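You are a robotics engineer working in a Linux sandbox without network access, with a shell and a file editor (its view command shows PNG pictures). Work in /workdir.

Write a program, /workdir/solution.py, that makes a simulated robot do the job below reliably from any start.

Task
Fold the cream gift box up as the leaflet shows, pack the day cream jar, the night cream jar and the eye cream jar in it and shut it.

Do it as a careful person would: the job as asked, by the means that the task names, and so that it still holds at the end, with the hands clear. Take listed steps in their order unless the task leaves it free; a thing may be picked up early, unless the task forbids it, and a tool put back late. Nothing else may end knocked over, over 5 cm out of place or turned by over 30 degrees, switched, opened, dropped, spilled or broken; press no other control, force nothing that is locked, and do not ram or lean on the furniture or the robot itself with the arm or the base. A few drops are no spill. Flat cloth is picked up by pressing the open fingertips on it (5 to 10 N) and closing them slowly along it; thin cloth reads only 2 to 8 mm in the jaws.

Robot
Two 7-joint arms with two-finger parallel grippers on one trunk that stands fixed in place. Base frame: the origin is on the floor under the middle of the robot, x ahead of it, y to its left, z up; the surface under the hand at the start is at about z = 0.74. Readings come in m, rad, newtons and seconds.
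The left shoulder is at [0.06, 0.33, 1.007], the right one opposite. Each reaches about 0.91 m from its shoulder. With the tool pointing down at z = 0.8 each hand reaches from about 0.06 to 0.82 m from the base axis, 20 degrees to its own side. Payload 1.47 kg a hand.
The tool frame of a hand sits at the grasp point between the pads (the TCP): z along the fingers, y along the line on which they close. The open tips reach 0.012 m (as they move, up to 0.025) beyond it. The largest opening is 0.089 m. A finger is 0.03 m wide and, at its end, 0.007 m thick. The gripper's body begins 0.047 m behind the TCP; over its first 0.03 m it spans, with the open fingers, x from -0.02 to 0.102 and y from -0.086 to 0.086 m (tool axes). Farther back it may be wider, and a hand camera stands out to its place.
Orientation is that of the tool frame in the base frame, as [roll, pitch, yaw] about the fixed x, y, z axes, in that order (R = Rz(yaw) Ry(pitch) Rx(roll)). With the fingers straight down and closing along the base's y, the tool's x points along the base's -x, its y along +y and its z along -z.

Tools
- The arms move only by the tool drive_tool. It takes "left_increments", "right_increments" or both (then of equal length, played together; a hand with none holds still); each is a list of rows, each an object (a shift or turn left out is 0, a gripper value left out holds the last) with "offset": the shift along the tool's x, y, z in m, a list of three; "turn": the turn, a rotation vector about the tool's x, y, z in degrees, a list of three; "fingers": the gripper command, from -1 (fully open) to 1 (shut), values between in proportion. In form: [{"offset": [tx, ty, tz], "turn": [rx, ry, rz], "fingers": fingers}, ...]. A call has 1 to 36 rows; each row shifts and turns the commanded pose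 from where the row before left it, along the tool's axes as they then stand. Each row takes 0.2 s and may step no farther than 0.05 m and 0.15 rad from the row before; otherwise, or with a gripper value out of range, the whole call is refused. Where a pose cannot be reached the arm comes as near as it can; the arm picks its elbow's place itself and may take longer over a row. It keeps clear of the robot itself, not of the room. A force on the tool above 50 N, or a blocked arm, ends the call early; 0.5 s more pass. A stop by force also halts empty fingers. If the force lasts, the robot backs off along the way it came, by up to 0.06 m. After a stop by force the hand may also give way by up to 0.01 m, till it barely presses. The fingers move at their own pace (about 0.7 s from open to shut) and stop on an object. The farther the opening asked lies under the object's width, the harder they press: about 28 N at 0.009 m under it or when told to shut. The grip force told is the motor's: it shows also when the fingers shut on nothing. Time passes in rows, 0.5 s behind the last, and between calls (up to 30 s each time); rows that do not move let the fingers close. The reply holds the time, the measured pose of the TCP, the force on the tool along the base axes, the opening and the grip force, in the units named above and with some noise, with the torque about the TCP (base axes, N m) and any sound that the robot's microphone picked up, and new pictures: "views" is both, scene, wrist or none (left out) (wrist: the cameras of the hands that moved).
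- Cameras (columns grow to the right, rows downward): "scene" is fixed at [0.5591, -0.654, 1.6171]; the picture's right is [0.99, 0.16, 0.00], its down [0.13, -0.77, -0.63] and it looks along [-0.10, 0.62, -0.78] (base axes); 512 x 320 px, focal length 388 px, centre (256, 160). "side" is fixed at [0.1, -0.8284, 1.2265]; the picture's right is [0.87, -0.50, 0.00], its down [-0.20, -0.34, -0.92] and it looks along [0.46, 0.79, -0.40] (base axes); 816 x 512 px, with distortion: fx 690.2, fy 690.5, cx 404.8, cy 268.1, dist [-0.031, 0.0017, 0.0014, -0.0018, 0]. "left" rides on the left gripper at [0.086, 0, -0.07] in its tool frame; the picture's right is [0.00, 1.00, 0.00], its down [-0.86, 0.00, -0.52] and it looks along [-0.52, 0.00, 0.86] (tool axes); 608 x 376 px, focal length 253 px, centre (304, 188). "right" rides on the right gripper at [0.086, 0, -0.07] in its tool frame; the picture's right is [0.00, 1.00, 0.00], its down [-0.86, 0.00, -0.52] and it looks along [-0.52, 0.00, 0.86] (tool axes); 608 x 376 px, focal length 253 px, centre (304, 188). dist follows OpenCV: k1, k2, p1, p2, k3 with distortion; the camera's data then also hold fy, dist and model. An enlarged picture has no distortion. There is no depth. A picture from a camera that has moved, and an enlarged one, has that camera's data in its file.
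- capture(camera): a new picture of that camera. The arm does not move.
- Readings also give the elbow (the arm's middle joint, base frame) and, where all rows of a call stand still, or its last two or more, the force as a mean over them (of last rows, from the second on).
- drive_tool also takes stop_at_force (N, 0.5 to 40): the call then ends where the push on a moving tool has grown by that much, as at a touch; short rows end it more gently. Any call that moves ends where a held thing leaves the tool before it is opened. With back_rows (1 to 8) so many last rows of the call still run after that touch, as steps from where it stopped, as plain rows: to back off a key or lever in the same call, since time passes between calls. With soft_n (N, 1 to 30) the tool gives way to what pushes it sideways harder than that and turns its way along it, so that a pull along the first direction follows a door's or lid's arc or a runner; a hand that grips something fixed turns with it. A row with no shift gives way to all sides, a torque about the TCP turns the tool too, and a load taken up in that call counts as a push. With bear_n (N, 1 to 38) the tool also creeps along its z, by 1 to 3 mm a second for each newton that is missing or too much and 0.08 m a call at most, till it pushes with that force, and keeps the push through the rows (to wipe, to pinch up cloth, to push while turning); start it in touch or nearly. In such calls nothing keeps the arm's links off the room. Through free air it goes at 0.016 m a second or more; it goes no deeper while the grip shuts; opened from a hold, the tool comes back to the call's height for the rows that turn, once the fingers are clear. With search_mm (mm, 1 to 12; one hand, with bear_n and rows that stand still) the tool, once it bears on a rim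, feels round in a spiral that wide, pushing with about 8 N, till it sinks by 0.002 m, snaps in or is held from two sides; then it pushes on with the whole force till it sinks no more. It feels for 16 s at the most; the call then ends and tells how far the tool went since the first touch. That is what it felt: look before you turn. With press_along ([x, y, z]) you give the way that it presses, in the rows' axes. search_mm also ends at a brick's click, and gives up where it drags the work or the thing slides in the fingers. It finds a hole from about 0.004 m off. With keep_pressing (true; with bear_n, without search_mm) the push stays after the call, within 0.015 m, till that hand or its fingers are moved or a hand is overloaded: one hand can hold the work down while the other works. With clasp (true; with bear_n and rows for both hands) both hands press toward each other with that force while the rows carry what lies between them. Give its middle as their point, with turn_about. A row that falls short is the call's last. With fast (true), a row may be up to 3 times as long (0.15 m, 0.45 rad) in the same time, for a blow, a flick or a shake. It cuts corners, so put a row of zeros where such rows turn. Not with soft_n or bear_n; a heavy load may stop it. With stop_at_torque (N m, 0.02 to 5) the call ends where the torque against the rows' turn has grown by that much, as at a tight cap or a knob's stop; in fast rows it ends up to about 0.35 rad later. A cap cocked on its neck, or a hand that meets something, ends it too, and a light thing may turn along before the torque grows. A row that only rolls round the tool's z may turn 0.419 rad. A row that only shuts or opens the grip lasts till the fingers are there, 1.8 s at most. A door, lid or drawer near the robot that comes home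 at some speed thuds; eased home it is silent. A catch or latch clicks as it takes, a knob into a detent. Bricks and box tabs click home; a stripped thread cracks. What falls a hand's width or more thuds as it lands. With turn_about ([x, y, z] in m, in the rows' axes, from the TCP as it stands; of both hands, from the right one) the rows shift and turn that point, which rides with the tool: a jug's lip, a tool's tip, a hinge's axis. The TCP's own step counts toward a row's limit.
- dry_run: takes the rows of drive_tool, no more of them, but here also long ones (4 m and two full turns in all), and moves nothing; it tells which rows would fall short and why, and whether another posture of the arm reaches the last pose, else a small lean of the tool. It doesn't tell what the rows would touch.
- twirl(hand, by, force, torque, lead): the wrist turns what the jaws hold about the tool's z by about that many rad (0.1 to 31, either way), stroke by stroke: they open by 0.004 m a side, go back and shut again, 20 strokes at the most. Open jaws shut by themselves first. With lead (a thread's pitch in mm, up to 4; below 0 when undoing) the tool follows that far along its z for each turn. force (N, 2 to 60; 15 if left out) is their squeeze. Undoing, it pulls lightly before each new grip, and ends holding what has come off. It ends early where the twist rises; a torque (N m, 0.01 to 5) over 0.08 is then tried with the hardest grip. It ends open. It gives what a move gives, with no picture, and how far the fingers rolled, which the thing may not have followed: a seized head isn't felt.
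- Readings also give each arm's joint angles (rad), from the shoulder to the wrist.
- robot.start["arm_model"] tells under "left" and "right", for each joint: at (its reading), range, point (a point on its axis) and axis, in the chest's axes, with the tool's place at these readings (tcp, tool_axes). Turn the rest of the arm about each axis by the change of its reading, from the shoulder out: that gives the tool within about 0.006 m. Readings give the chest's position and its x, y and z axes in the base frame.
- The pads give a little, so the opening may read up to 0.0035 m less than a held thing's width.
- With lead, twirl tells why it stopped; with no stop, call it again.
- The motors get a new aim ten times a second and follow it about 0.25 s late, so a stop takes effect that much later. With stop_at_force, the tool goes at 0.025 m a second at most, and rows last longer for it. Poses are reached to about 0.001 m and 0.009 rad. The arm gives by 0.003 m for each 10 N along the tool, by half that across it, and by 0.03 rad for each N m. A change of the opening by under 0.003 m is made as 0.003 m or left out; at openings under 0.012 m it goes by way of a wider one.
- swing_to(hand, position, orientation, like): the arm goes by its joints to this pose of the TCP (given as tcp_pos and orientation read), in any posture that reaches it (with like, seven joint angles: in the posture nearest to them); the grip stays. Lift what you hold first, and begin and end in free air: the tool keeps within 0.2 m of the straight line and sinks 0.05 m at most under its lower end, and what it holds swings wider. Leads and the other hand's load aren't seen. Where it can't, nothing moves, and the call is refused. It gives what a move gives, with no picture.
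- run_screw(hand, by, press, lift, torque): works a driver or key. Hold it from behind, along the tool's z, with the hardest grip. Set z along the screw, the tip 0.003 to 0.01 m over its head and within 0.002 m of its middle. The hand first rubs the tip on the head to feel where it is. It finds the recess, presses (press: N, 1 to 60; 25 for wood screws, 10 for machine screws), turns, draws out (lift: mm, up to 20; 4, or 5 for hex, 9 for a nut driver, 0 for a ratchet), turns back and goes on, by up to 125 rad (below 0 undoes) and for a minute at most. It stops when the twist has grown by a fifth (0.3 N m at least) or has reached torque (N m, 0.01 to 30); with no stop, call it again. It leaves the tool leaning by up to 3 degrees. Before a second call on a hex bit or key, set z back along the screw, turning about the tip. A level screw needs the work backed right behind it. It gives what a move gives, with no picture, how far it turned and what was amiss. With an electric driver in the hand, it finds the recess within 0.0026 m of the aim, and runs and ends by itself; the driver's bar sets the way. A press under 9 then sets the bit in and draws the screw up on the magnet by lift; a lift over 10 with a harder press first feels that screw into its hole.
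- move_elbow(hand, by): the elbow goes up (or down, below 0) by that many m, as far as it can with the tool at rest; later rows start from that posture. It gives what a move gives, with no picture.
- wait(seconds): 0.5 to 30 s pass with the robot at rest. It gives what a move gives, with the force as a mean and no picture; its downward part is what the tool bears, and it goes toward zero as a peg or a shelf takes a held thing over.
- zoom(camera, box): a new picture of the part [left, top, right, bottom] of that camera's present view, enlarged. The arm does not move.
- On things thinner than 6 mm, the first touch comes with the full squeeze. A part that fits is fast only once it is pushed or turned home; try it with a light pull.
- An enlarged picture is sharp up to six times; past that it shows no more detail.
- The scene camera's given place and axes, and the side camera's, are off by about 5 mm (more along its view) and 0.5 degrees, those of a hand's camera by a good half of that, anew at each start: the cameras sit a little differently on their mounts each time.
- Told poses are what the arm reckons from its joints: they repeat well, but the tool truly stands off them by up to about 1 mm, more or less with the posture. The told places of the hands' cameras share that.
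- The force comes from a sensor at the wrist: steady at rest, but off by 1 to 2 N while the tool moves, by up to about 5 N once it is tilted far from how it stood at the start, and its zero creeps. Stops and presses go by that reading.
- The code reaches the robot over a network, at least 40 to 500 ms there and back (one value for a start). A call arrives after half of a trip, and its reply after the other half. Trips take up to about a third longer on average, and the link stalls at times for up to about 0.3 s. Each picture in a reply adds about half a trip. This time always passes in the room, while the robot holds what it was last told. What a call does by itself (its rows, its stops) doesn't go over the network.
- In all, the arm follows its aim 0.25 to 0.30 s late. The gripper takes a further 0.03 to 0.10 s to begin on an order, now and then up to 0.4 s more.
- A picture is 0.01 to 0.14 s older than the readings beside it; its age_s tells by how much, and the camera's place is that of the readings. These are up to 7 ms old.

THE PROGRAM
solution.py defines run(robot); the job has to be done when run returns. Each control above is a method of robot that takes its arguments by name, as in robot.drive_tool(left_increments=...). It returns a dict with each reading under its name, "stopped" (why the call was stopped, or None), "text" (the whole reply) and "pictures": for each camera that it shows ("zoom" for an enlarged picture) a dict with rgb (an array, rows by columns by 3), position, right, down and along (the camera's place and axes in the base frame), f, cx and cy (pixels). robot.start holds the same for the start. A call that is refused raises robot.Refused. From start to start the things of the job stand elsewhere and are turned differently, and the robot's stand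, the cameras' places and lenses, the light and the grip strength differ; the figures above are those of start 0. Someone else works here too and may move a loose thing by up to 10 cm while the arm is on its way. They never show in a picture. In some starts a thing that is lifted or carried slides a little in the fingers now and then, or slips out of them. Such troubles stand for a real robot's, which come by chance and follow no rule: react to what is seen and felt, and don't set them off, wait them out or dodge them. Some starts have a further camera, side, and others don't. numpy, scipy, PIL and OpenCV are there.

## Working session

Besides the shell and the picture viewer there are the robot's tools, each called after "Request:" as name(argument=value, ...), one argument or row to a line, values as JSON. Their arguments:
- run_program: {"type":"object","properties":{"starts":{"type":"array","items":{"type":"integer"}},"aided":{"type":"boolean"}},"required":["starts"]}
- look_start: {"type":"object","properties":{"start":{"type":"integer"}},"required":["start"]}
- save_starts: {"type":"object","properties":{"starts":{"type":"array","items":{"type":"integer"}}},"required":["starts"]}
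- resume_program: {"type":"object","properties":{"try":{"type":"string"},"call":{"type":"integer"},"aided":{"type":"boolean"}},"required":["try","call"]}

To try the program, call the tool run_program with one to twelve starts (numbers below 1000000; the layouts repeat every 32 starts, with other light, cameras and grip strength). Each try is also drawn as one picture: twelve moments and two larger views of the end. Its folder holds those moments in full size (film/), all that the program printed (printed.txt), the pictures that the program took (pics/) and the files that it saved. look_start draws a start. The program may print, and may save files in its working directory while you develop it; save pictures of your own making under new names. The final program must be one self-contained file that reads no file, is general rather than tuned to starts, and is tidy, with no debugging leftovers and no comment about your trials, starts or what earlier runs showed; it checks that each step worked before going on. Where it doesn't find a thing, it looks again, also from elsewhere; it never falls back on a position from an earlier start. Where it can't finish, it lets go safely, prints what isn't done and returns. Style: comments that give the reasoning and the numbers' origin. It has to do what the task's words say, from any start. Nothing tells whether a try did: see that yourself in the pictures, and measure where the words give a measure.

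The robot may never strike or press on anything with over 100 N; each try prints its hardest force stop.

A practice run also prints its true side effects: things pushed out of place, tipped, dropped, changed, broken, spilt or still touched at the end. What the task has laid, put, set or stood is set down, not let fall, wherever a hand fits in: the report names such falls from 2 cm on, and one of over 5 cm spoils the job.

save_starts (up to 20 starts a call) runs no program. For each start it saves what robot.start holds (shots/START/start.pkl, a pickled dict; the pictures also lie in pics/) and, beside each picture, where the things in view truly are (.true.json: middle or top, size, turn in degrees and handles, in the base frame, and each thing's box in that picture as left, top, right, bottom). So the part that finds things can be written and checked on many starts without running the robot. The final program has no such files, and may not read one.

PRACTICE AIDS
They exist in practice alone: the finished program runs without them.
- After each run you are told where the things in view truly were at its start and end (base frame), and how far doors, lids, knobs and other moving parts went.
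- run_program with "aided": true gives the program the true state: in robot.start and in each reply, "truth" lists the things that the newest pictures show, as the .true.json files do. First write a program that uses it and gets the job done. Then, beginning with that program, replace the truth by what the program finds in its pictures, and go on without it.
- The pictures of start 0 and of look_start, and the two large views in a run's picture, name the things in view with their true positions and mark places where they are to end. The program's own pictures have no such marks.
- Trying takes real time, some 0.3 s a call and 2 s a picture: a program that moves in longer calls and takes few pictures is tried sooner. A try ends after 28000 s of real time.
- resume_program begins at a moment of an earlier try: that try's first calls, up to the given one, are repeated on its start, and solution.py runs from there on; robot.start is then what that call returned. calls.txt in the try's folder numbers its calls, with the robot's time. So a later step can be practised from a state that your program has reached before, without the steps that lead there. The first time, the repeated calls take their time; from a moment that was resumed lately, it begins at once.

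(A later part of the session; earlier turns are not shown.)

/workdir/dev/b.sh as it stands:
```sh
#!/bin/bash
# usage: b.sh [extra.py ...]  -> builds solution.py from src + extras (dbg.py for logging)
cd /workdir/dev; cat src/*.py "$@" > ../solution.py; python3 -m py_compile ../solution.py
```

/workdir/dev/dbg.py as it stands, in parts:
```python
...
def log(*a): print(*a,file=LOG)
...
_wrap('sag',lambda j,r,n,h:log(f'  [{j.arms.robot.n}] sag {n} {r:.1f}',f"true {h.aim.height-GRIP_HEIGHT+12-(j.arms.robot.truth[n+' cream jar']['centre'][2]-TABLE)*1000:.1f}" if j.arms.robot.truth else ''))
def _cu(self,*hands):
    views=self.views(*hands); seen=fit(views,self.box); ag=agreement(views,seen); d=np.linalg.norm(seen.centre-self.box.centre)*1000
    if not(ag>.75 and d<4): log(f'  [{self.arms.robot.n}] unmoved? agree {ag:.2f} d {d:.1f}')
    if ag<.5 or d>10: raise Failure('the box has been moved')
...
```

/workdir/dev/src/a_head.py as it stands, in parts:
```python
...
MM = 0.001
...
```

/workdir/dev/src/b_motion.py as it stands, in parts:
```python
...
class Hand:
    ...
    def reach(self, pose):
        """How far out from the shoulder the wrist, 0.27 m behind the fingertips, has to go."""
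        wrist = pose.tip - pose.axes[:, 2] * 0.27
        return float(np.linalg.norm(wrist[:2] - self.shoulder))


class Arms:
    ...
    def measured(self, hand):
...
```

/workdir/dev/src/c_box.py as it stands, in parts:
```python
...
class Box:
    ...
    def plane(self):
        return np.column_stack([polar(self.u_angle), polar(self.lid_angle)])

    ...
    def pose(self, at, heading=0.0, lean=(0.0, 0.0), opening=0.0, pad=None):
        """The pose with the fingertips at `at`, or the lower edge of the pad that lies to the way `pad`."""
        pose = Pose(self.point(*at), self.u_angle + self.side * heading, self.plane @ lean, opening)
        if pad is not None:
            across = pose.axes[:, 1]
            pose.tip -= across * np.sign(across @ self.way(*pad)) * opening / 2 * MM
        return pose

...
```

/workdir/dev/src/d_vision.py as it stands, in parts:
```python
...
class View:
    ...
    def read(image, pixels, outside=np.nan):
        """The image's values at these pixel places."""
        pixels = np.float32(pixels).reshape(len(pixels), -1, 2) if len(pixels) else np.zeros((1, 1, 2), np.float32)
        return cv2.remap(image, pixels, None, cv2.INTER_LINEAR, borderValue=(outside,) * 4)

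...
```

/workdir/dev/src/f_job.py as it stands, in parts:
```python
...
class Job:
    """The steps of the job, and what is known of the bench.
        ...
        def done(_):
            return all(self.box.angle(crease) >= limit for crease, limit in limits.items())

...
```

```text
truly, parts that move: cream gift box inner wall turns from 90 (shut) to 0 (open) degrees: 0 at the start, -1.5 to 108.6 on the way, 96.6 at the end; cream gift box wall top turns from 90 (shut) to 0 (open) degrees: -0 at the start, -0 to 98.2 on the way, 82.4 at the end; cream gift box left front ear turns from 90 (shut) to 0 (open) degrees: -0 at the start, -10.2 to 167.7 on the way, 89.5 at the end; cream gift box front wall turns from 90 (shut) to 0 (open) degrees: -0 at the start, -0 to 93 on the way, 89.3 at the end; cream gift box left side turns from 90 (shut) to 0 (open) degrees: 0 at the start, -0.1 to 139.2 on the way, 89.3 at the end; cream gift box right side turns from 90 (shut) to 0 (open) degrees: 0 at the start, -0.1 to 144.1 on the way, 89.3 at the end; cream gift box right back ear turns from 90 (shut) to 0 (open) degrees: 0 at the start, -22.7 to 172 on the way, 89.3 at the end; cream gift box right front ear turns from 90 (shut) to 0 (open) degrees: -0 at the start, -22.7 to 172 on the way, 89.5 at the end
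The box is folded, packed and shut.

start 7204: the program ran to its end; ended at 778 s after 442 calls; force stops 0; side effects: none; picture: runs/054_start7204/film.png
truly, at the start (base frame, m): cream gift box middle [0.505, 0.132, 0.741], turned 141.0 degrees; day cream jar middle [0.512, 0.379, 0.752], turned -144.0 degrees; cream gift box inside top [0.504, 0.131, 0.743], turned 141.0 degrees; night cream jar middle [0.637, -0.219, 0.752], turned 55.0 degrees; eye cream jar middle [0.475, -0.136, 0.752], turned 68.0 degrees; cream gift box left lid wing middle [0.488, -0.052, 0.741], turned to 0.0 degrees (shut 90.0, open 0.0); cream gift box lid flap middle [0.366, -0.039, 0.741], turned to 0.0 degrees (shut 90.0, open 0.0); cream gift box lid middle [0.41, 0.015, 0.741], turned to -0.0 degrees (shut 90.0, open 0.0); cream gift box left back ear middle [0.544, 0.001, 0.741], turned to 0.0 degrees (shut 90.0, open 0.0); cream gift box back wall middle [0.456, 0.071, 0.741], turned to -0.0 degrees (shut 90.0, open 0.0); cream gift box left side middle [0.593, 0.061, 0.741], turned to 0.0 degrees (shut 90.0, open 0.0); cream gift box right lid wing middle [0.328, 0.077, 0.741], turned to 0.0 degrees (shut 90.0, open 0.0); cream gift box right side middle [0.417, 0.203, 0.741], turned to 0.0 degrees (shut 90.0, open 0.0); cream gift box right front ear middle [0.468, 0.266, 0.741], turned to -0.0 degrees (shut 90.0, open 0.0); cream gift box right back ear middle [0.368, 0.143, 0.741], turned to 0.0 degrees (shut 90.0, open 0.0); cream gift box front wall middle [0.554, 0.193, 0.741], turned to -0.0 degrees (shut 90.0, open 0.0)
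truly, at the end (base frame, m): cream gift box middle [0.511, 0.038, 0.741], turned 180.0 degrees; day cream jar middle [0.458, 0.038, 0.755], turned -144.0 degrees; cream gift box inside top [0.511, 0.037, 0.743], turned 180.0 degrees; night cream jar middle [0.51, 0.038, 0.755], turned 55.0 degrees; eye cream jar middle [0.561, 0.037, 0.755], turned 67.0 degrees; cream gift box wall top middle [0.511, 0.092, 0.785], turned to 82.8 degrees (shut 90.0, open 0.0); cream gift box front wall middle [0.511, 0.095, 0.763], turned to 89.3 degrees (shut 90.0, open 0.0); cream gift box lid flap middle [0.511, 0.083, 0.766], turned to 86.0 degrees (shut 90.0, open 0.0); cream gift box inner wall middle [0.511, 0.088, 0.764], turned to 96.2 degrees (shut 90.0, open 0.0); cream gift box left front ear middle [0.576, 0.092, 0.763], turned to 89.5 degrees (shut 90.0, open 0.0); cream gift box lid middle [0.511, 0.031, 0.784], turned to 93.5 degrees (shut 90.0, open 0.0); cream gift box back wall middle [0.511, -0.019, 0.763], turned to 87.1 degrees (shut 90.0, open 0.0); cream gift box right front ear middle [0.446, 0.092, 0.763], turned to 89.5 degrees (shut 90.0, open 0.0); cream gift box left back ear middle [0.578, -0.015, 0.763], turned to 89.3 degrees (shut 90.0, open 0.0); cream gift box left lid wing middle [0.598, 0.033, 0.768], turned to 91.0 degrees (shut 90.0, open 0.0); cream gift box left side middle [0.603, 0.038, 0.763], turned to 89.2 degrees (shut 90.0, open 0.0)
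truly, parts that move: cream gift box left lid wing turns from 90 (shut) to 0 (open) degrees: 0 at the start, 0 to 153.4 on the way, 91 at the end; cream gift box lid flap turns from 90 (shut) to 0 (open) degrees: 0 at the start, 0 to 141.4 on the way, 86 at the end; cream gift box lid turns from 90 (shut) to 0 (open) degrees: -0 at the start, -0.1 to 93.5 on the way, 93.5 at the end; cream gift box left back ear turns from 90 (shut) to 0 (open) degrees: 0 at the start, -9.8 to 170.7 on the way, 89.3 at the end; cream gift box back wall turns from 90 (shut) to 0 (open) degrees: -0 at the start, -0 to 90.6 on the way, 87.1 at the end; cream gift box left side turns from 90 (shut) to 0 (open) degrees: 0 at the start, 0 to 139.1 on the way, 89.2 at the end; cream gift box right lid wing turns from 90 (shut) to 0 (open) degrees: 0 at the start, 0 to 155.3 on the way, 92 at the end; cream gift box right side turns from 90 (shut) to 0 (open) degrees: 0 at the start, 0 to 142.2 on the way, 89.3 at the end
The box is folded, packed and shut.

start 8006: the program ran to its end; ended at 884 s after 444 calls; force stops 0; side effects: none; picture: runs/054_start8006/film.png
truly, at the start (base frame, m): cream gift box middle [0.479, 0.13, 0.741], turned -120.0 degrees; day cream jar middle [0.636, 0.419, 0.752], turned -160.0 degrees; cream gift box inside top [0.48, 0.129, 0.743], turned -120.0 degrees; night cream jar middle [0.407, -0.135, 0.752], turned -127.0 degrees; eye cream jar middle [0.502, -0.288, 0.752], turned -169.0 degrees; cream gift box left front ear middle [0.465, 0.268, 0.741], turned to -0.0 degrees (shut 90.0, open 0.0); cream gift box left side middle [0.535, 0.228, 0.741], turned to 0.0 degrees (shut 90.0, open 0.0); cream gift box wall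 top middle [0.389, 0.181, 0.741], turned to -0.0 degrees (shut 90.0, open 0.0); cream gift box inner wall middle [0.368, 0.193, 0.741], turned to 0.0 degrees (shut 90.0, open 0.0); cream gift box front wall middle [0.411, 0.169, 0.741], turned to -0.0 degrees (shut 90.0, open 0.0); cream gift box right back ear middle [0.49, -0.007, 0.741], turned to 0.0 degrees (shut 90.0, open 0.0); cream gift box right lid wing middle [0.561, -0.035, 0.741], turned to 0.0 degrees (shut 90.0, open 0.0); cream gift box left back ear middle [0.602, 0.189, 0.741], turned to 0.0 degrees (shut 90.0, open 0.0); cream gift box right side middle [0.423, 0.032, 0.741], turned to 0.0 degrees (shut 90.0, open 0.0); cream gift box back wall middle [0.547, 0.091, 0.741], turned to -0.0 degrees (shut 90.0, open 0.0); cream gift box right front ear middle [0.353, 0.072, 0.741], turned to -0.0 degrees (shut 90.0, open 0.0)
truly, at the end (base frame, m): cream gift box middle [0.488, 0.041, 0.741], turned -180.0 degrees; day cream jar middle [0.436, 0.041, 0.755], turned -160.0 degrees; cream gift box inside top [0.488, 0.04, 0.743], turned -180.0 degrees; night cream jar middle [0.489, 0.042, 0.755], turned -127.0 degrees; cream gift box wall top middle [0.488, 0.095, 0.785], turned to 82.5 degrees (shut 90.0, open 0.0); cream gift box front wall middle [0.488, 0.098, 0.763], turned to 89.3 degrees (shut 90.0, open 0.0); cream gift box inner wall middle [0.488, 0.091, 0.764], turned to 96.4 degrees (shut 90.0, open 0.0); cream gift box lid flap middle [0.488, 0.087, 0.766], turned to 85.9 degrees (shut 90.0, open 0.0); cream gift box left front ear middle [0.553, 0.095, 0.763], turned to 89.5 degrees (shut 90.0, open 0.0); cream gift box lid middle [0.488, 0.034, 0.784], turned to 93.6 degrees (shut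 90.0, open 0.0); cream gift box right front ear middle [0.423, 0.095, 0.763], turned to 89.5 degrees (shut 90.0, open 0.0); cream gift box back wall middle [0.488, -0.016, 0.763], turned to 87.1 degrees (shut 90.0, open 0.0); cream gift box left back ear middle [0.555, -0.012, 0.763], turned to 89.3 degrees (shut 90.0, open 0.0); cream gift box left lid wing middle [0.575, 0.037, 0.768], turned to 89.5 degrees (shut 90.0, open 0.0); cream gift box left side middle [0.58, 0.041, 0.763], turned to 89.3 degrees (shut 90.0, open 0.0); cream gift box right back ear middle [0.421, -0.012, 0.763], turned to 89.3 degrees (shut 90.0, open 0.0)
truly, parts that move: cream gift box left front ear turns from 90 (shut) to 0 (open) degrees: -0 at the start, -10.7 to 167.1 on the way, 89.5 at the end; cream gift box left side turns from 90 (shut) to 0 (open) degrees: 0 at the start, 0 to 139.5 on the way, 89.3 at the end; cream gift box wall top turns from 90 (shut) to 0 (open) degrees: -0 at the start, -0 to 98.1 on the way, 82.5 at the end; cream gift box inner wall turns from 90 (shut) to 0 (open) degrees: 0 at the start, -0.3 to 108.3 on the way, 96.4 at the end; cream gift box front wall turns from 90 (shut) to 0 (open) degrees: -0 at the start, -0 to 91.5 on the way, 89.3 at the end; cream gift box right back ear turns from 90 (shut) to 0 (open) degrees: 0 at the start, -23.6 to 172 on the way, 89.3 at the end; cream gift box right lid wing turns from 90 (shut) to 0 (open) degrees: 0 at the start, 0 to 149.1 on the way, 88.6 at the end; cream gift box left back ear turns from 90 (shut) to 0 (open) degrees: 0 at the start, -10.7 to 168.9 on the way, 89.3 at the end
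The box is folded, packed and shut.

start 9607: the program ran to its end; ended at 1064 s after 507 calls; force stops 0; side effects: none; picture: runs/054_start9607/film.png
truly, at the start (base frame, m): cream gift box middle [0.562, -0.123, 0.741], turned -82.0 degrees; day cream jar middle [0.553, 0.148, 0.752], turned 99.0 degrees; cream gift box inside top [0.563, -0.123, 0.743], turned -82.0 degrees; night cream jar middle [0.769, -0.343, 0.752], turned -16.0 degrees; eye cream jar middle [0.555, -0.32, 0.752], turned -147.0 degrees; cream gift box left front ear middle [0.467, -0.021, 0.741], turned to -0.0 degrees (shut 90.0, open 0.0); cream gift box left side middle [0.547, -0.011, 0.741], turned to 0.0 degrees (shut 90.0, open 0.0); cream gift box right front ear middle [0.497, -0.245, 0.741], turned to -0.0 degrees (shut 90.0, open 0.0); cream gift box inner wall middle [0.435, -0.14, 0.741], turned to -0.0 degrees (shut 90.0, open 0.0); cream gift box wall top middle [0.459, -0.136, 0.741], turned to -0.0 degrees (shut 90.0, open 0.0); cream gift box front wall middle [0.484, -0.133, 0.741], turned to -0.0 degrees (shut 90.0, open 0.0); cream gift box right side middle [0.577, -0.235, 0.741], turned to 0.0 degrees (shut 90.0, open 0.0); cream gift box left back ear middle [0.624, -0.001, 0.741], turned to 0.0 degrees (shut 90.0, open 0.0); cream gift box back wall middle [0.639, -0.113, 0.741], turned to -0.0 degrees (shut 90.0, open 0.0); cream gift box right back ear middle [0.653, -0.225, 0.741], turned to 0.0 degrees (shut 90.0, open 0.0); cream gift box left lid wing middle [0.701, -0.001, 0.741], turned to 0.0 degrees (shut 90.0, open 0.0)
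truly, at the end (base frame, m): cream gift box middle [0.526, -0.039, 0.741], turned 0.0 degrees; day cream jar middle [0.474, -0.038, 0.755], turned 99.0 degrees; cream gift box inside top [0.526, -0.037, 0.743], turned 0.0 degrees; night cream jar middle [0.528, -0.036, 0.755], turned -16.0 degrees; eye cream jar middle [0.579, -0.038, 0.755], turned -147.0 degrees; cream gift box wall top middle [0.526, -0.092, 0.785], turned to 84.7 degrees (shut 90.0, open 0.0); cream gift box front wall middle [0.526, -0.096, 0.763], turned to 89.3 degrees (shut 90.0, open 0.0); cream gift box lid flap middle [0.526, -0.084, 0.766], turned to 86.0 degrees (shut 90.0, open 0.0); cream gift box inner wall middle [0.526, -0.089, 0.764], turned to 94.3 degrees (shut 90.0, open 0.0); cream gift box right front ear middle [0.59, -0.092, 0.763], turned to 89.5 degrees (shut 90.0, open 0.0); cream gift box lid middle [0.526, -0.032, 0.784], turned to 93.5 degrees (shut 90.0, open 0.0); cream gift box back wall middle [0.526, 0.019, 0.763], turned to 87.1 degrees (shut 90.0, open 0.0); cream gift box left front ear middle [0.461, -0.092, 0.763], turned to 89.5 degrees (shut 90.0, open 0.0); cream gift box right back ear middle [0.593, 0.015, 0.763], turned to 89.4 degrees (shut 90.0, open 0.0); cream gift box right lid wing middle [0.613, -0.034, 0.768], turned to 90.2 degrees (shut 90.0, open 0.0); cream gift box right side middle [0.618, -0.039, 0.763], turned to 89.2 degrees (shut 90.0, open 0.0)
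truly, parts that move: cream gift box left front ear turns from 90 (shut) to 0 (open) degrees: -0 at the start, -11.9 to 172 on the way, 89.5 at the end; cream gift box left side turns from 90 (shut) to 0 (open) degrees: 0 at the start, -0.1 to 140.1 on the way, 89.2 at the end; cream gift box right front ear turns from 90 (shut) to 0 (open) degrees: -0 at the start, -10.9 to 168.1 on the way, 89.5 at the end; cream gift box inner wall turns from 90 (shut) to 0 (open) degrees: -0 at the start, -1.5 to 108 on the way, 94.3 at the end; cream gift box wall top turns from 90 (shut) to 0 (open) degrees: -0 at the start, -0 to 98.1 on the way, 84.7 at the end; cream gift box front wall turns from 90 (shut) to 0 (open) degrees: -0 at the start, -0 to 93.4 on the way, 89.3 at the end; cream gift box right side turns from 90 (shut) to 0 (open) degrees: 0 at the start, -0.1 to 139.6 on the way, 89.2 at the end; cream gift box left back ear turns from 90 (shut) to 0 (open) degrees: 0 at the start, -11.9 to 170.5 on the way, 89.4 at the end
The box is folded, packed and shut.

start 11208: the program ran to its end; ended at 935 s after 490 calls; force stops 0; side effects: none; picture: runs/054_start11208/film.png
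truly, at the start (base frame, m): cream gift box middle [0.609, 0.064, 0.741], turned -12.0 degrees; day cream jar middle [0.403, 0.234, 0.752], turned -82.0 degrees; cream gift box inside top [0.609, 0.065, 0.743], turned -12.0 degrees; night cream jar middle [0.404, -0.142, 0.752], turned -117.0 degrees; eye cream jar middle [0.517, -0.146, 0.752], turned -20.0 degrees; cream gift box left back ear middle [0.514, 0.163, 0.741], turned to 0.0 degrees (shut 90.0, open 0.0); cream gift box inner wall middle [0.583, -0.061, 0.741], turned to 0.0 degrees (shut 90.0, open 0.0); cream gift box left lid wing middle [0.539, 0.235, 0.741], turned to 0.0 degrees (shut 90.0, open 0.0); cream gift box left side middle [0.498, 0.087, 0.741], turned to 0.0 degrees (shut 90.0, open 0.0); cream gift box wall top middle [0.588, -0.037, 0.741], turned to -0.0 degrees (shut 90.0, open 0.0); cream gift box left front ear middle [0.482, 0.008, 0.741], turned to -0.0 degrees (shut 90.0, open 0.0); cream gift box front wall middle [0.593, -0.013, 0.741], turned to -0.0 degrees (shut 90.0, open 0.0); cream gift box back wall middle [0.625, 0.14, 0.741], turned to -0.0 degrees (shut 90.0, open 0.0); cream gift box lid middle [0.639, 0.212, 0.741], turned to -0.0 degrees (shut 90.0, open 0.0); cream gift box right front ear middle [0.703, -0.038, 0.741], turned to -0.0 degrees (shut 90.0, open 0.0); cream gift box lid flap middle [0.653, 0.279, 0.741], turned to 0.0 degrees (shut 90.0, open 0.0)
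truly, at the end (base frame, m): cream gift box middle [0.501, -0.038, 0.741], turned -1.0 degrees; day cream jar middle [0.45, -0.036, 0.755], turned -82.0 degrees; cream gift box inside top [0.501, -0.037, 0.743], turned -1.0 degrees; night cream jar middle [0.499, -0.036, 0.755], turned -117.0 degrees; eye cream jar middle [0.549, -0.036, 0.755], turned -21.0 degrees; cream gift box wall top middle [0.501, -0.092, 0.785], turned to 82.7 degrees (shut 90.0, open 0.0); cream gift box front wall middle [0.501, -0.095, 0.763], turned to 89.3 degrees (shut 90.0, open 0.0); cream gift box inner wall middle [0.501, -0.088, 0.764], turned to 96.2 degrees (shut 90.0, open 0.0); cream gift box lid flap middle [0.501, -0.084, 0.766], turned to 85.8 degrees (shut 90.0, open 0.0); cream gift box right front ear middle [0.565, -0.092, 0.763], turned to 89.5 degrees (shut 90.0, open 0.0); cream gift box lid middle [0.501, -0.031, 0.784], turned to 93.7 degrees (shut 90.0, open 0.0); cream gift box back wall middle [0.502, 0.019, 0.763], turned to 87.1 degrees (shut 90.0, open 0.0); cream gift box left front ear middle [0.436, -0.091, 0.763], turned to 89.5 degrees (shut 90.0, open 0.0); cream gift box right back ear middle [0.569, 0.014, 0.763], turned to 89.4 degrees (shut 90.0, open 0.0); cream gift box right lid wing middle [0.588, -0.034, 0.768], turned to 90.1 degrees (shut 90.0, open 0.0); cream gift box right side middle [0.593, -0.039, 0.763], turned to 89.2 degrees (shut 90.0, open 0.0)
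truly, parts that move: cream gift box left back ear turns from 90 (shut) to 0 (open) degrees: 0 at the start, -22.1 to 171.3 on the way, 89.4 at the end; cream gift box inner wall turns from 90 (shut) to 0 (open) degrees: 0 at the start, 0 to 108.2 on the way, 96.2 at the end; cream gift box left lid wing turns from 90 (shut) to 0 (open) degrees: 0 at the start, 0 to 153.2 on the way, 90.8 at the end; cream gift box left side turns from 90 (shut) to 0 (open) degrees: 0 at the start, 0 to 143.8 on the way, 89.2 at the end; cream gift box wall top turns from 90 (shut) to 0 (open) degrees: -0 at the start, -0 to 97.7 on the way, 82.7 at the end; cream gift box left front ear turns from 90 (shut) to 0 (open) degrees: -0 at the start, -22.1 to 172 on the way, 89.5 at the end; cream gift box front wall turns from 90 (shut) to 0 (open) degrees: -0 at the start, -0.1 to 91.5 on the way, 89.3 at the end; cream gift box back wall turns from 90 (shut) to 0 (open) degrees: -0 at the start, -0.3 to 90.6 on the way, 87.1 at the end
The box is folded, packed and shut.

start 12809: the program ran to its end; ended at 989 s after 485 calls; force stops 0; side effects: none; picture: runs/054_start12809/film.png
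truly, at the start (base frame, m): cream gift box middle [0.456, 0.016, 0.741], turned -127.0 degrees; day cream jar middle [0.503, 0.302, 0.752], turned -133.0 degrees; cream gift box inside top [0.458, 0.015, 0.743], turned -127.0 degrees; night cream jar middle [0.44, -0.273, 0.752], turned 108.0 degrees; eye cream jar middle [0.421, -0.163, 0.752], turned -144.0 degrees; cream gift box left front ear middle [0.459, 0.154, 0.741], turned to -0.0 degrees (shut 90.0, open 0.0); cream gift box inner wall middle [0.354, 0.092, 0.741], turned to -0.0 degrees (shut 90.0, open 0.0); cream gift box wall top middle [0.374, 0.078, 0.741], turned to -0.0 degrees (shut 90.0, open 0.0); cream gift box front wall middle [0.393, 0.063, 0.741], turned to -0.0 degrees (shut 90.0, open 0.0); cream gift box right back ear middle [0.451, -0.121, 0.741], turned to 0.0 degrees (shut 90.0, open 0.0); cream gift box left side middle [0.524, 0.106, 0.741], turned to 0.0 degrees (shut 90.0, open 0.0); cream gift box right lid wing middle [0.518, -0.158, 0.741], turned to 0.0 degrees (shut 90.0, open 0.0); cream gift box right side middle [0.388, -0.075, 0.741], turned to 0.0 degrees (shut 90.0, open 0.0); cream gift box back wall middle [0.519, -0.031, 0.741], turned to -0.0 degrees (shut 90.0, open 0.0); cream gift box lid middle [0.577, -0.075, 0.741], turned to -0.0 degrees (shut 90.0, open 0.0); cream gift box left back ear middle [0.586, 0.06, 0.741], turned to 0.0 degrees (shut 90.0, open 0.0)
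truly, at the end (base frame, m): cream gift box middle [0.525, 0.035, 0.741], turned 175.0 degrees; day cream jar middle [0.471, 0.036, 0.755], turned -138.0 degrees; cream gift box inside top [0.525, 0.033, 0.743], turned 175.0 degrees; night cream jar middle [0.526, 0.031, 0.755], turned 99.0 degrees; eye cream jar middle [0.579, 0.028, 0.755], turned -163.0 degrees; cream gift box wall top middle [0.53, 0.088, 0.785], turned to 82.3 degrees (shut 90.0, open 0.0); cream gift box front wall middle [0.53, 0.091, 0.763], turned to 89.4 degrees (shut 90.0, open 0.0); cream gift box inner wall middle [0.529, 0.084, 0.764], turned to 96.7 degrees (shut 90.0, open 0.0); cream gift box lid flap middle [0.529, 0.08, 0.766], turned to 85.8 degrees (shut 90.0, open 0.0); cream gift box left front ear middle [0.594, 0.083, 0.763], turned to 89.5 degrees (shut 90.0, open 0.0); cream gift box back wall middle [0.521, -0.023, 0.763], turned to 87.1 degrees (shut 90.0, open 0.0); cream gift box right front ear middle [0.465, 0.093, 0.763], turned to 89.5 degrees (shut 90.0, open 0.0); cream gift box lid middle [0.525, 0.027, 0.784], turned to 93.7 degrees (shut 90.0, open 0.0); cream gift box left back ear middle [0.588, -0.024, 0.763], turned to 89.4 degrees (shut 90.0, open 0.0); cream gift box right back ear middle [0.454, -0.013, 0.763], turned to 89.4 degrees (shut 90.0, open 0.0); cream gift box left lid wing middle [0.611, 0.023, 0.768], turned to 90.3 degrees (shut 90.0, open 0.0)
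truly, parts that move: cream gift box left front ear turns from 90 (shut) to 0 (open) degrees: -0 at the start, -9.5 to 169.5 on the way, 89.5 at the end; cream gift box inner wall turns from 90 (shut) to 0 (open) degrees: -0 at the start, -1.4 to 108.5 on the way, 96.7 at the end; cream gift box wall top turns from 90 (shut) to 0 (open) degrees: -0 at the start, -0 to 97.3 on the way, 82.3 at the end; cream gift box front wall turns from 90 (shut) to 0 (open) degrees: -0 at the start, -0 to 92.3 on the way, 89.4 at the end; cream gift box right back ear turns from 90 (shut) to 0 (open) degrees: 0 at the start, -21.2 to 169.2 on the way, 89.4 at the end; cream gift box left side turns from 90 (shut) to 0 (open) degrees: 0 at the start, 0 to 138.9 on the way, 89.3 at the end; cream gift box right lid wing turns from 90 (shut) to 0 (open) degrees: 0 at the start, 0 to 154.6 on the way, 91.8 at the end; cream gift box right side turns from 90 (shut) to 0 (open) degrees: 0 at the start, 0 to 143.5 on the way, 89.3 at the end
Starting this step anew: the eye cream jar slipped out
Starting this step anew: stopped in row 18 (right hand): the held thing left the tool; the commanded pose is now the measured one
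The box is folded, packed and shut.

start 14411: the program ran to its end; ended at 882 s after 485 calls; force stops 0; side effects: none; picture: runs/054_start14411/film.png
truly, at the start (base frame, m): cream gift box middle [0.571, -0.011, 0.741], turned -75.0 degrees; day cream jar middle [0.542, 0.2, 0.752], turned 51.0 degrees; cream gift box inside top [0.573, -0.01, 0.743], turned -75.0 degrees; night cream jar middle [0.641, -0.225, 0.752], turned 130.0 degrees; eye cream jar middle [0.534, -0.274, 0.752], turned 131.0 degrees; cream gift box right front ear middle [0.521, -0.14, 0.741], turned to -0.0 degrees (shut 90.0, open 0.0); cream gift box right side middle [0.599, -0.12, 0.741], turned to 0.0 degrees (shut 90.0, open 0.0); cream gift box left front ear middle [0.465, 0.078, 0.741], turned to -0.0 degrees (shut 90.0, open 0.0); cream gift box left side middle [0.543, 0.099, 0.741], turned to 0.0 degrees (shut 90.0, open 0.0); cream gift box wall top middle [0.471, -0.037, 0.741], turned to -0.0 degrees (shut 90.0, open 0.0); cream gift box inner wall middle [0.447, -0.043, 0.741], turned to -0.0 degrees (shut 90.0, open 0.0); cream gift box front wall middle [0.495, -0.031, 0.741], turned to -0.0 degrees (shut 90.0, open 0.0); cream gift box right back ear middle [0.674, -0.101, 0.741], turned to 0.0 degrees (shut 90.0, open 0.0); cream gift box left back ear middle [0.618, 0.118, 0.741], turned to 0.0 degrees (shut 90.0, open 0.0); cream gift box back wall middle [0.647, 0.009, 0.741], turned to -0.0 degrees (shut 90.0, open 0.0); cream gift box right lid wing middle [0.745, -0.072, 0.741], turned to 0.0 degrees (shut 90.0, open 0.0)
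truly, at the end (base frame, m): cream gift box middle [0.525, -0.04, 0.741], turned 0.0 degrees; day cream jar middle [0.473, -0.038, 0.755], turned 50.0 degrees; cream gift box inside top [0.525, -0.038, 0.743], turned 0.0 degrees; night cream jar middle [0.526, -0.04, 0.755], turned 130.0 degrees; eye cream jar middle [0.577, -0.038, 0.755], turned 131.0 degrees; cream gift box wall top middle [0.525, -0.094, 0.785], turned to 83.0 degrees (shut 90.0, open 0.0); cream gift box front wall middle [0.525, -0.097, 0.763], turned to 89.3 degrees (shut 90.0, open 0.0); cream gift box inner wall middle [0.525, -0.09, 0.764], turned to 95.9 degrees (shut 90.0, open 0.0); cream gift box lid flap middle [0.525, -0.085, 0.766], turned to 85.7 degrees (shut 90.0, open 0.0); cream gift box right front ear middle [0.59, -0.094, 0.763], turned to 89.5 degrees (shut 90.0, open 0.0); cream gift box lid middle [0.525, -0.033, 0.784], turned to 93.8 degrees (shut 90.0, open 0.0); cream gift box back wall middle [0.525, 0.018, 0.763], turned to 87.1 degrees (shut 90.0, open 0.0); cream gift box left front ear middle [0.46, -0.093, 0.763], turned to 89.5 degrees (shut 90.0, open 0.0); cream gift box right back ear middle [0.593, 0.013, 0.763], turned to 89.4 degrees (shut 90.0, open 0.0); cream gift box right lid wing middle [0.612, -0.035, 0.768], turned to 90.0 degrees (shut 90.0, open 0.0); cream gift box left back ear middle [0.458, 0.014, 0.763], turned to 89.4 degrees (shut 90.0, open 0.0)
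truly, parts that move: cream gift box right front ear turns from 90 (shut) to 0 (open) degrees: -0 at the start, -9.7 to 168.8 on the way, 89.5 at the end; cream gift box right side turns from 90 (shut) to 0 (open) degrees: 0 at the start, -0.1 to 139 on the way, 89.3 at the end; cream gift box left front ear turns from 90 (shut) to 0 (open) degrees: -0 at the start, -18.4 to 172 on the way, 89.5 at the end; cream gift box left side turns from 90 (shut) to 0 (open) degrees: 0 at the start, -0.1 to 142.5 on the way, 89.3 at the end; cream gift box wall top turns from 90 (shut) to 0 (open) degrees: -0 at the start, -0 to 98.1 on the way, 83 at the end; cream gift box inner wall turns from 90 (shut) to 0 (open) degrees: -0 at the start, -1.5 to 108.4 on the way, 95.9 at the end; cream gift box front wall turns from 90 (shut) to 0 (open) degrees: -0 at the start, -0 to 93.6 on the way, 89.3 at the end; cream gift box right back ear turns from 90 (shut) to 0 (open) degrees: 0 at the start, -9.7 to 169.1 on the way, 89.4 at the end
The box is folded, packed and shut.

start 16012: the program ran to its end; ended at 1023 s after 487 calls; force stops 0; side effects: none; picture: runs/054_start16012/film.png
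truly, at the start (base frame, m): cream gift box middle [0.641, 0.049, 0.741], turned -168.0 degrees; day cream jar middle [0.434, 0.031, 0.752], turned 168.0 degrees; cream gift box inside top [0.641, 0.047, 0.743], turned -168.0 degrees; night cream jar middle [0.715, -0.272, 0.752], turned -76.0 degrees; eye cream jar middle [0.594, -0.325, 0.752], turned -48.0 degrees; cream gift box right front ear middle [0.514, 0.104, 0.741], turned to -0.0 degrees (shut 90.0, open 0.0); cream gift box right side middle [0.53, 0.026, 0.741], turned to 0.0 degrees (shut 90.0, open 0.0); cream gift box inner wall middle [0.614, 0.174, 0.741], turned to 0.0 degrees (shut 90.0, open 0.0); cream gift box wall top middle [0.619, 0.15, 0.741], turned to -0.0 degrees (shut 90.0, open 0.0); cream gift box front wall middle [0.625, 0.125, 0.741], turned to -0.0 degrees (shut 90.0, open 0.0); cream gift box right back ear middle [0.546, -0.05, 0.741], turned to 0.0 degrees (shut 90.0, open 0.0); cream gift box back wall middle [0.657, -0.028, 0.741], turned to -0.0 degrees (shut 90.0, open 0.0); cream gift box left front ear middle [0.735, 0.151, 0.741], turned to -0.0 degrees (shut 90.0, open 0.0); cream gift box right lid wing middle [0.572, -0.123, 0.741], turned to 0.0 degrees (shut 90.0, open 0.0); cream gift box left side middle [0.751, 0.072, 0.741], turned to 0.0 degrees (shut 90.0, open 0.0); cream gift box lid middle [0.671, -0.099, 0.741], turned to -0.0 degrees (shut 90.0, open 0.0)
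truly, at the end (base frame, m): cream gift box middle [0.528, 0.039, 0.741], turned -179.0 degrees; day cream jar middle [0.474, 0.034, 0.755], turned 169.0 degrees; cream gift box inside top [0.529, 0.037, 0.743], turned -179.0 degrees; night cream jar middle [0.526, 0.037, 0.755], turned -75.0 degrees; eye cream jar middle [0.579, 0.038, 0.755], turned -47.0 degrees; cream gift box wall top middle [0.528, 0.092, 0.785], turned to 82.1 degrees (shut 90.0, open 0.0); cream gift box front wall middle [0.528, 0.095, 0.763], turned to 89.4 degrees (shut 90.0, open 0.0); cream gift box inner wall middle [0.528, 0.088, 0.764], turned to 96.9 degrees (shut 90.0, open 0.0); cream gift box left front ear middle [0.592, 0.093, 0.763], turned to 89.5 degrees (shut 90.0, open 0.0); cream gift box lid flap middle [0.528, 0.084, 0.764], turned to 84.8 degrees (shut 90.0, open 0.0); cream gift box lid middle [0.529, 0.032, 0.783], turned to 94.7 degrees (shut 90.0, open 0.0); cream gift box back wall middle [0.529, -0.019, 0.763], turned to 87.2 degrees (shut 90.0, open 0.0); cream gift box right front ear middle [0.463, 0.091, 0.763], turned to 89.5 degrees (shut 90.0, open 0.0); cream gift box left back ear middle [0.597, -0.014, 0.763], turned to 89.4 degrees (shut 90.0, open 0.0); cream gift box left lid wing middle [0.616, 0.035, 0.767], turned to 90.1 degrees (shut 90.0, open 0.0); cream gift box right back ear middle [0.462, -0.016, 0.763], turned to 89.4 degrees (shut 90.0, open 0.0)
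truly, parts that move: cream gift box right front ear turns from 90 (shut) to 0 (open) degrees: -0 at the start, -23 to 172 on the way, 89.5 at the end; cream gift box right side turns from 90 (shut) to 0 (open) degrees: 0 at the start, 0 to 144.2 on the way, 89.5 at the end; cream gift box inner wall turns from 90 (shut) to 0 (open) degrees: 0 at the start, -1.5 to 108.6 on the way, 96.9 at the end; cream gift box wall top turns from 90 (shut) to 0 (open) degrees: -0 at the start, -0 to 98.2 on the way, 82.1 at the end; cream gift box front wall turns from 90 (shut) to 0 (open) degrees: -0 at the start, -0 to 91.8 on the way, 89.4 at the end; cream gift box right back ear turns from 90 (shut) to 0 (open) degrees: 0 at the start, -23 to 172 on the way, 89.4 at the end; cream gift box back wall turns from 90 (shut) to 0 (open) degrees: -0 at the start, -0.3 to 90.6 on the way, 87.2 at the end; cream gift box left front ear turns from 90 (shut) to 0 (open) degrees: -0 at the start, -10.5 to 167.8 on the way, 89.5 at the end
Starting this step anew: a finger came down on something
The box is folded, packed and shut.

start 17613: the program ran to its end; ended at 821 s after 444 calls; force stops 0; side effects: none; picture: runs/054_start17613/film.png
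truly, at the start (base frame, m): cream gift box middle [0.523, 0.017, 0.741], turned -95.0 degrees; day cream jar middle [0.575, 0.256, 0.752], turned 108.0 degrees; cream gift box inside top [0.524, 0.017, 0.743], turned -95.0 degrees; night cream jar middle [0.422, -0.286, 0.752], turned 10.0 degrees; eye cream jar middle [0.637, -0.306, 0.752], turned 155.0 degrees; cream gift box left front ear middle [0.453, 0.137, 0.741], turned to -0.0 degrees (shut 90.0, open 0.0); cream gift box left side middle [0.533, 0.13, 0.741], turned to 0.0 degrees (shut 90.0, open 0.0); cream gift box front wall middle [0.445, 0.024, 0.741], turned to -0.0 degrees (shut 90.0, open 0.0); cream gift box wall top middle [0.42, 0.026, 0.741], turned to -0.0 degrees (shut 90.0, open 0.0); cream gift box inner wall middle [0.396, 0.029, 0.741], turned to 0.0 degrees (shut 90.0, open 0.0); cream gift box left back ear middle [0.61, 0.123, 0.741], turned to 0.0 degrees (shut 90.0, open 0.0); cream gift box back wall middle [0.601, 0.011, 0.741], turned to -0.0 degrees (shut 90.0, open 0.0); cream gift box left lid wing middle [0.685, 0.106, 0.741], turned to 0.0 degrees (shut 90.0, open 0.0); cream gift box right front ear middle [0.433, -0.088, 0.741], turned to -0.0 degrees (shut 90.0, open 0.0); cream gift box right side middle [0.513, -0.095, 0.741], turned to 0.0 degrees (shut 90.0, open 0.0); cream gift box lid middle [0.673, 0.004, 0.741], turned to -0.0 degrees (shut 90.0, open 0.0)
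truly, at the end (base frame, m): cream gift box middle [0.525, 0.041, 0.741], turned -180.0 degrees; day cream jar middle [0.471, 0.04, 0.755], turned 108.0 degrees; cream gift box inside top [0.525, 0.04, 0.743], turned -180.0 degrees; night cream jar middle [0.523, 0.04, 0.755], turned 10.0 degrees; eye cream jar middle [0.576, 0.04, 0.755], turned 156.0 degrees; cream gift box wall top middle [0.524, 0.095, 0.785], turned to 82.6 degrees (shut 90.0, open 0.0); cream gift box front wall middle [0.524, 0.098, 0.763], turned to 89.3 degrees (shut 90.0, open 0.0); cream gift box inner wall middle [0.524, 0.091, 0.764], turned to 96.3 degrees (shut 90.0, open 0.0); cream gift box lid flap middle [0.524, 0.087, 0.764], turned to 85.2 degrees (shut 90.0, open 0.0); cream gift box left front ear middle [0.589, 0.095, 0.763], turned to 89.5 degrees (shut 90.0, open 0.0); cream gift box lid middle [0.525, 0.034, 0.783], turned to 94.4 degrees (shut 90.0, open 0.0); cream gift box back wall middle [0.525, -0.016, 0.763], turned to 87.2 degrees (shut 90.0, open 0.0); cream gift box right front ear middle [0.46, 0.094, 0.763], turned to 89.5 degrees (shut 90.0, open 0.0); cream gift box left back ear middle [0.592, -0.012, 0.763], turned to 89.3 degrees (shut 90.0, open 0.0); cream gift box left lid wing middle [0.611, 0.037, 0.768], turned to 91.4 degrees (shut 90.0, open 0.0); cream gift box left side middle [0.616, 0.042, 0.763], turned to 89.4 degrees (shut 90.0, open 0.0)
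truly, parts that move: cream gift box left front ear turns from 90 (shut) to 0 (open) degrees: -0 at the start, -10.4 to 165 on the way, 89.5 at the end; cream gift box left side turns from 90 (shut) to 0 (open) degrees: 0 at the start, 0 to 139.3 on the way, 89.4 at the end; cream gift box front wall turns from 90 (shut) to 0 (open) degrees: -0 at the start, -0 to 91.9 on the way, 89.3 at the end; cream gift box wall top turns from 90 (shut) to 0 (open) degrees: -0 at the start, -0 to 97.5 on the way, 82.6 at the end; cream gift box inner wall turns from 90 (shut) to 0 (open) degrees: 0 at the start, -1.5 to 109 on the way, 96.3 at the end; cream gift box left back ear turns from 90 (shut) to 0 (open) degrees: 0 at the start, -10.4 to 167.6 on the way, 89.3 at the end; cream gift box back wall turns from 90 (shut) to 0 (open) degrees: -0 at the start, -0.2 to 90.6 on the way, 87.2 at the end; cream gift box left lid wing turns from 90 (shut) to 0 (open) degrees: 0 at the start, 0 to 154 on the way, 91.4 at the end
The box is folded, packed and shut.

start 19214: the program ran to its end; ended at 775 s after 406 calls; force stops 0; side effects: none; picture: runs/054_start19214/film.png
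truly, at the start (base frame, m): cream gift box middle [0.556, 0.121, 0.741], turned 79.0 degrees; day cream jar middle [0.572, 0.431, 0.752], turned 112.0 degrees; cream gift box inside top [0.554, 0.121, 0.743], turned 79.0 degrees; night cream jar middle [0.507, -0.059, 0.752], turned -30.0 degrees; eye cream jar middle [0.674, -0.133, 0.752], turned 6.0 degrees; cream gift box left back ear middle [0.458, 0.025, 0.741], turned to 0.0 degrees (shut 90.0, open 0.0); cream gift box right back ear middle [0.501, 0.247, 0.741], turned to 0.0 degrees (shut 90.0, open 0.0); cream gift box left side middle [0.534, 0.01, 0.741], turned to 0.0 degrees (shut 90.0, open 0.0); cream gift box right lid wing middle [0.425, 0.251, 0.741], turned to 0.0 degrees (shut 90.0, open 0.0); cream gift box left lid wing middle [0.385, 0.05, 0.741], turned to 0.0 degrees (shut 90.0, open 0.0); cream gift box right side middle [0.578, 0.232, 0.741], turned to 0.0 degrees (shut 90.0, open 0.0); cream gift box left front ear middle [0.613, -0.005, 0.741], turned to -0.0 degrees (shut 90.0, open 0.0); cream gift box back wall middle [0.479, 0.136, 0.741], turned to -0.0 degrees (shut 90.0, open 0.0); cream gift box lid middle [0.407, 0.15, 0.741], turned to -0.0 degrees (shut 90.0, open 0.0); cream gift box right front ear middle [0.656, 0.216, 0.741], turned to -0.0 degrees (shut 90.0, open 0.0); cream gift box lid flap middle [0.34, 0.163, 0.741], turned to -0.0 degrees (shut 90.0, open 0.0)
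truly, at the end (base frame, m): cream gift box middle [0.572, -0.05, 0.781], turned -2.0 degrees; day cream jar middle [0.572, 0.431, 0.752], turned 112.0 degrees; cream gift box inside top [0.572, -0.047, 0.781], turned -2.0 degrees; night cream jar middle [0.478, -0.301, 0.752], turned -30.0 degrees; eye cream jar middle [0.675, -0.254, 0.752], turned 6.0 degrees; cream gift box front wall middle [0.571, -0.075, 0.836], turned to 89.4 degrees (shut 90.0, open 0.0); cream gift box wall top middle [0.571, -0.057, 0.85], turned to 82.3 degrees (shut 90.0, open 0.0); cream gift box right front ear middle [0.636, -0.075, 0.834], turned to 89.5 degrees (shut 90.0, open 0.0); cream gift box inner wall middle [0.571, -0.069, 0.832], turned to 96.6 degrees (shut 90.0, open 0.0); cream gift box left front ear middle [0.506, -0.069, 0.834], turned to 89.5 degrees (shut 90.0, open 0.0); cream gift box right side middle [0.664, -0.038, 0.797], turned to 88.7 degrees (shut 90.0, open 0.0); cream gift box lid flap middle [0.58, 0.154, 0.742], turned to 0.3 degrees (shut 90.0, open 0.0); cream gift box lid middle [0.578, 0.085, 0.742], turned to -0.0 degrees (shut 90.0, open 0.0); cream gift box left side middle [0.481, -0.03, 0.797], turned to 88.8 degrees (shut 90.0, open 0.0); cream gift box right lid wing middle [0.68, 0.083, 0.742], turned to 0.3 degrees (shut 90.0, open 0.0); cream gift box right back ear middle [0.642, 0.002, 0.758], turned to 84.9 degrees (shut 90.0, open 0.0)
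truly, parts that move: cream gift box left back ear turns from 90 (shut) to 0 (open) degrees: 0 at the start, -23.7 to 172 on the way, 89.4 at the end; cream gift box right back ear turns from 90 (shut) to 0 (open) degrees: 0 at the start, -9.4 to 167.1 on the way, 84.9 at the end; cream gift box left side turns from 90 (shut) to 0 (open) degrees: 0 at the start, 0 to 144.4 on the way, 88.8 at the end; cream gift box right lid wing turns from 90 (shut) to 0 (open) degrees: 0 at the start, 0 to 0.3 on the way, 0.3 at the end; cream gift box left lid wing turns from 90 (shut) to 0 (open) degrees: 0 at the start, 0 to 0.4 on the way, 0.4 at the end; cream gift box right side turns from 90 (shut) to 0 (open) degrees: 0 at the start, 0 to 138.9 on the way, 88.7 at the end; cream gift box left front ear turns from 90 (shut) to 0 (open) degrees: -0 at the start, -23.7 to 171 on the way, 89.5 at the end; cream gift box back wall turns from 90 (shut) to 0 (open) degrees: -0 at the start, -0.1 to 90.5 on the way, 44.4 at the end
Starting this step anew: a finger came down on something
Starting this step anew: a finger came down on something
Starting this step anew: a finger came down on something
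Starting this step anew: a finger came down on something
Starting this step anew: a finger came down on something
Stopped, because it wouldn't come right. Not done: fold the far lid wing; fold the near lid wing; fold the lid flap; set the tray down; pack the three jars; tuck the lid in; press it home.
```

```bash
cd /workdir/dev
wc -l ../runs/054_start19214/calls.txt; awk '{printf "%s:%s ",$1,substr($4,1,3)}' ../runs/054_start19214/calls.txt | cut -c1900-; echo; ls ../runs/054_start19214/pics | grep png | tail -44 | tr '\n' ' '; echo; ls ../runs/054_start8006/pics | grep png | tail -24 | tr '\n' ' '; cat mont.py
```

```text
406 ../runs/054_start19214/calls.txt
 252:dri 253:wai 254:cap 255:dri 256:dri 257:dri 258:dri 259:dri 260:dri 261:dri 262:dri 263:dri 264:dri 265:dri 266:dri 267:dri 268:dri 269:dri 270:dri 271:dri 272:dri 273:cap 274:cap 275:dri 276:dri 277:dri 278:dri 279:dri 280:dri 281:dri 282:wai 283:cap 284:dri 285:dri 286:dri 287:dri 288:wai 289:dri 290:dri 291:dri 292:dri 293:dri 294:dri 295:cap 296:cap 297:dri 298:dri 299:dri 300:dri 301:wai 302:cap 303:cap 304:dri 305:dri 306:dri 307:dri 308:dri 309:dri 310:dri 311:dri 312:dri 313:cap 314:cap 315:dri 316:dri 317:dri 318:dri 319:wai 320:cap 321:cap 322:dri 323:dri 324:dri 325:dri 326:dri 327:dri 328:dri 329:dri 330:dri 331:cap 332:cap 333:dri 334:dri 335:dri 336:dri 337:wai 338:cap 339:cap 340:dri 341:dri 342:dri 343:dri 344:dri 345:dri 346:dri 347:dri 348:dri 349:cap 350:cap 351:dri 352:dri 353:dri 354:dri 355:wai 356:cap 357:cap 358:dri 359:dri 360:dri 361:dri 362:dri 363:dri 364:dri 365:dri 366:dri 367:cap 368:cap 369:dri 370:dri 371:dri 372:dri 373:cap 374:dri 375:cap 376:dri 377:dri 378:dri 379:dri 380:dri 381:dri 382:dri 383:dri 384:dri 385:dri 386:dri 387:cap 388:cap 389:dri 390:dri 391:dri 392:dri 393:wai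 394:cap 395:cap 396:dri 397:dri 398:dri 399:dri 400:dri 401:dri 402:dri 403:dri 404:dri 405:cap 406:cap 

193_left.png 194_right.png 200_right.png 201_left.png 223_left.png 224_right.png 230_left.png 231_right.png 250_left.png 251_right.png 257_left.png 258_right.png 284_left.png 285_right.png 294_left.png 314_left.png 315_right.png 325_left.png 338_left.png 339_right.png 345_right.png 346_left.png 357_left.png 358_right.png 364_right.png 365_left.png 376_left.png 377_right.png 383_right.png 384_left.png 395_left.png 396_right.png 402_right.png 403_left.png 414_left.png 415_right.png 420_right.png 422_right.png 435_left.png 436_right.png 442_right.png 443_left.png 454_left.png 455_right.png 
390_left.png 399_left.png 400_right.png 406_right.png 408_right.png 412_left.png 414_left.png 415_right.png 424_left.png 425_right.png 430_right.png 433_right.png 437_left.png 439_left.png 440_right.png 450_left.png 451_right.png 457_left.png 458_right.png 476_left.png 477_right.png 487_right.png 494_left.png 495_right.png import sys
from PIL import Image, ImageDraw
# usage: mont.py cols width files...
cols=int(sys.argv[1]); w=int(sys.argv[2]); fs=sys.argv[3:]
ims=[Image.open(f).convert('RGB') for f in fs]
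ims=[i.resize((w,int(i.height*w/i.width)),Image.LANCZOS) for i in ims]
h=max(i.height for i in ims)
W=Image.new('RGB',(cols*w,h*((len(ims)+cols-1)//cols)))
for k,i in enumerate(ims):
    ImageDraw.Draw(i).text((3,3),fs[k].split('/')[-1],fill=(255,255,0))
    W.paste(i,((k%cols)*w,(k//cols)*h))
W.save('/tmp/m.png')
```

View /workdir/runs/054_start19214/film.png

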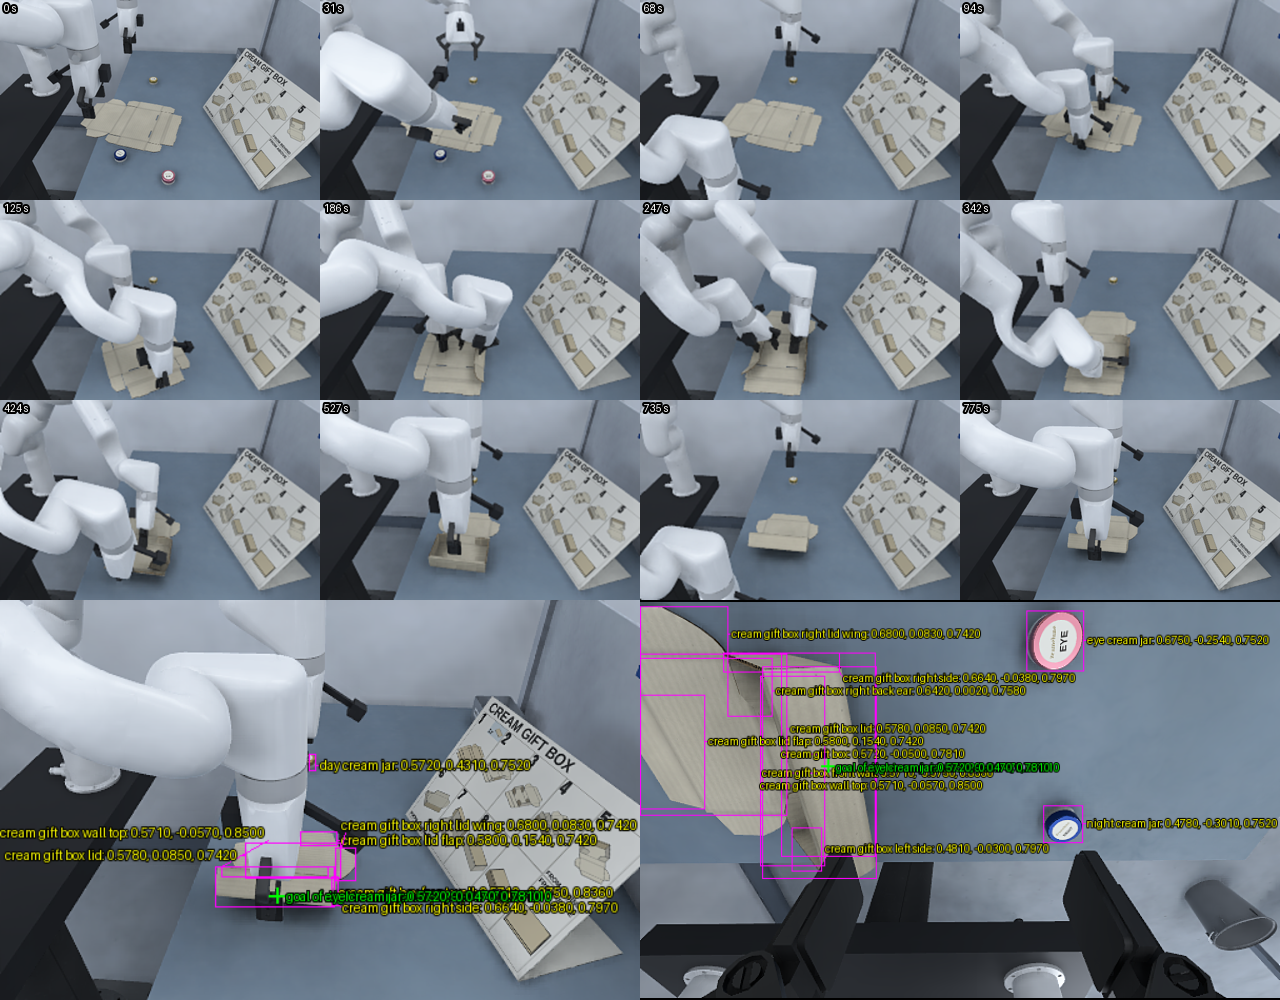

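```bash
cd /workdir/dev; python3 - <<'EOF'
s=open('dbg.py').read()
s=s.replace("def _cu(self","""_tt=Job.touch_table
def _ttl(self,hand,pose):
    try: return _tt(self,hand,pose)
    finally:
        a=self.arms; m=a.measured(hand); d=(m.tip-pose.tip)/MM
        log(f'  [{a.robot.n}] touch {hand.name} dz {d[2]:.1f} duv',self.box.plane.T@d[:2],'F',np.array(a.reply[hand.name+'_force']),f'reach {hand.reach(pose):.3f} j',np.array(a.reply[hand.name+'_joint angles']))
Job.touch_table=_ttl
def _cu(self""")
open('dbg.py','w').write(s)
EOF
./b.sh dbg.py; cd ../runs; python3 ../dev/mont.py 3 420 054_start8006/pics/450_left.png 054_start8006/pics/451_right.png 054_start8006/pics/457_left.png 054_start19214/pics/314_left.png 054_start19214/pics/338_left.png 054_start19214/pics/346_left.png
```

```text
(no output)
```

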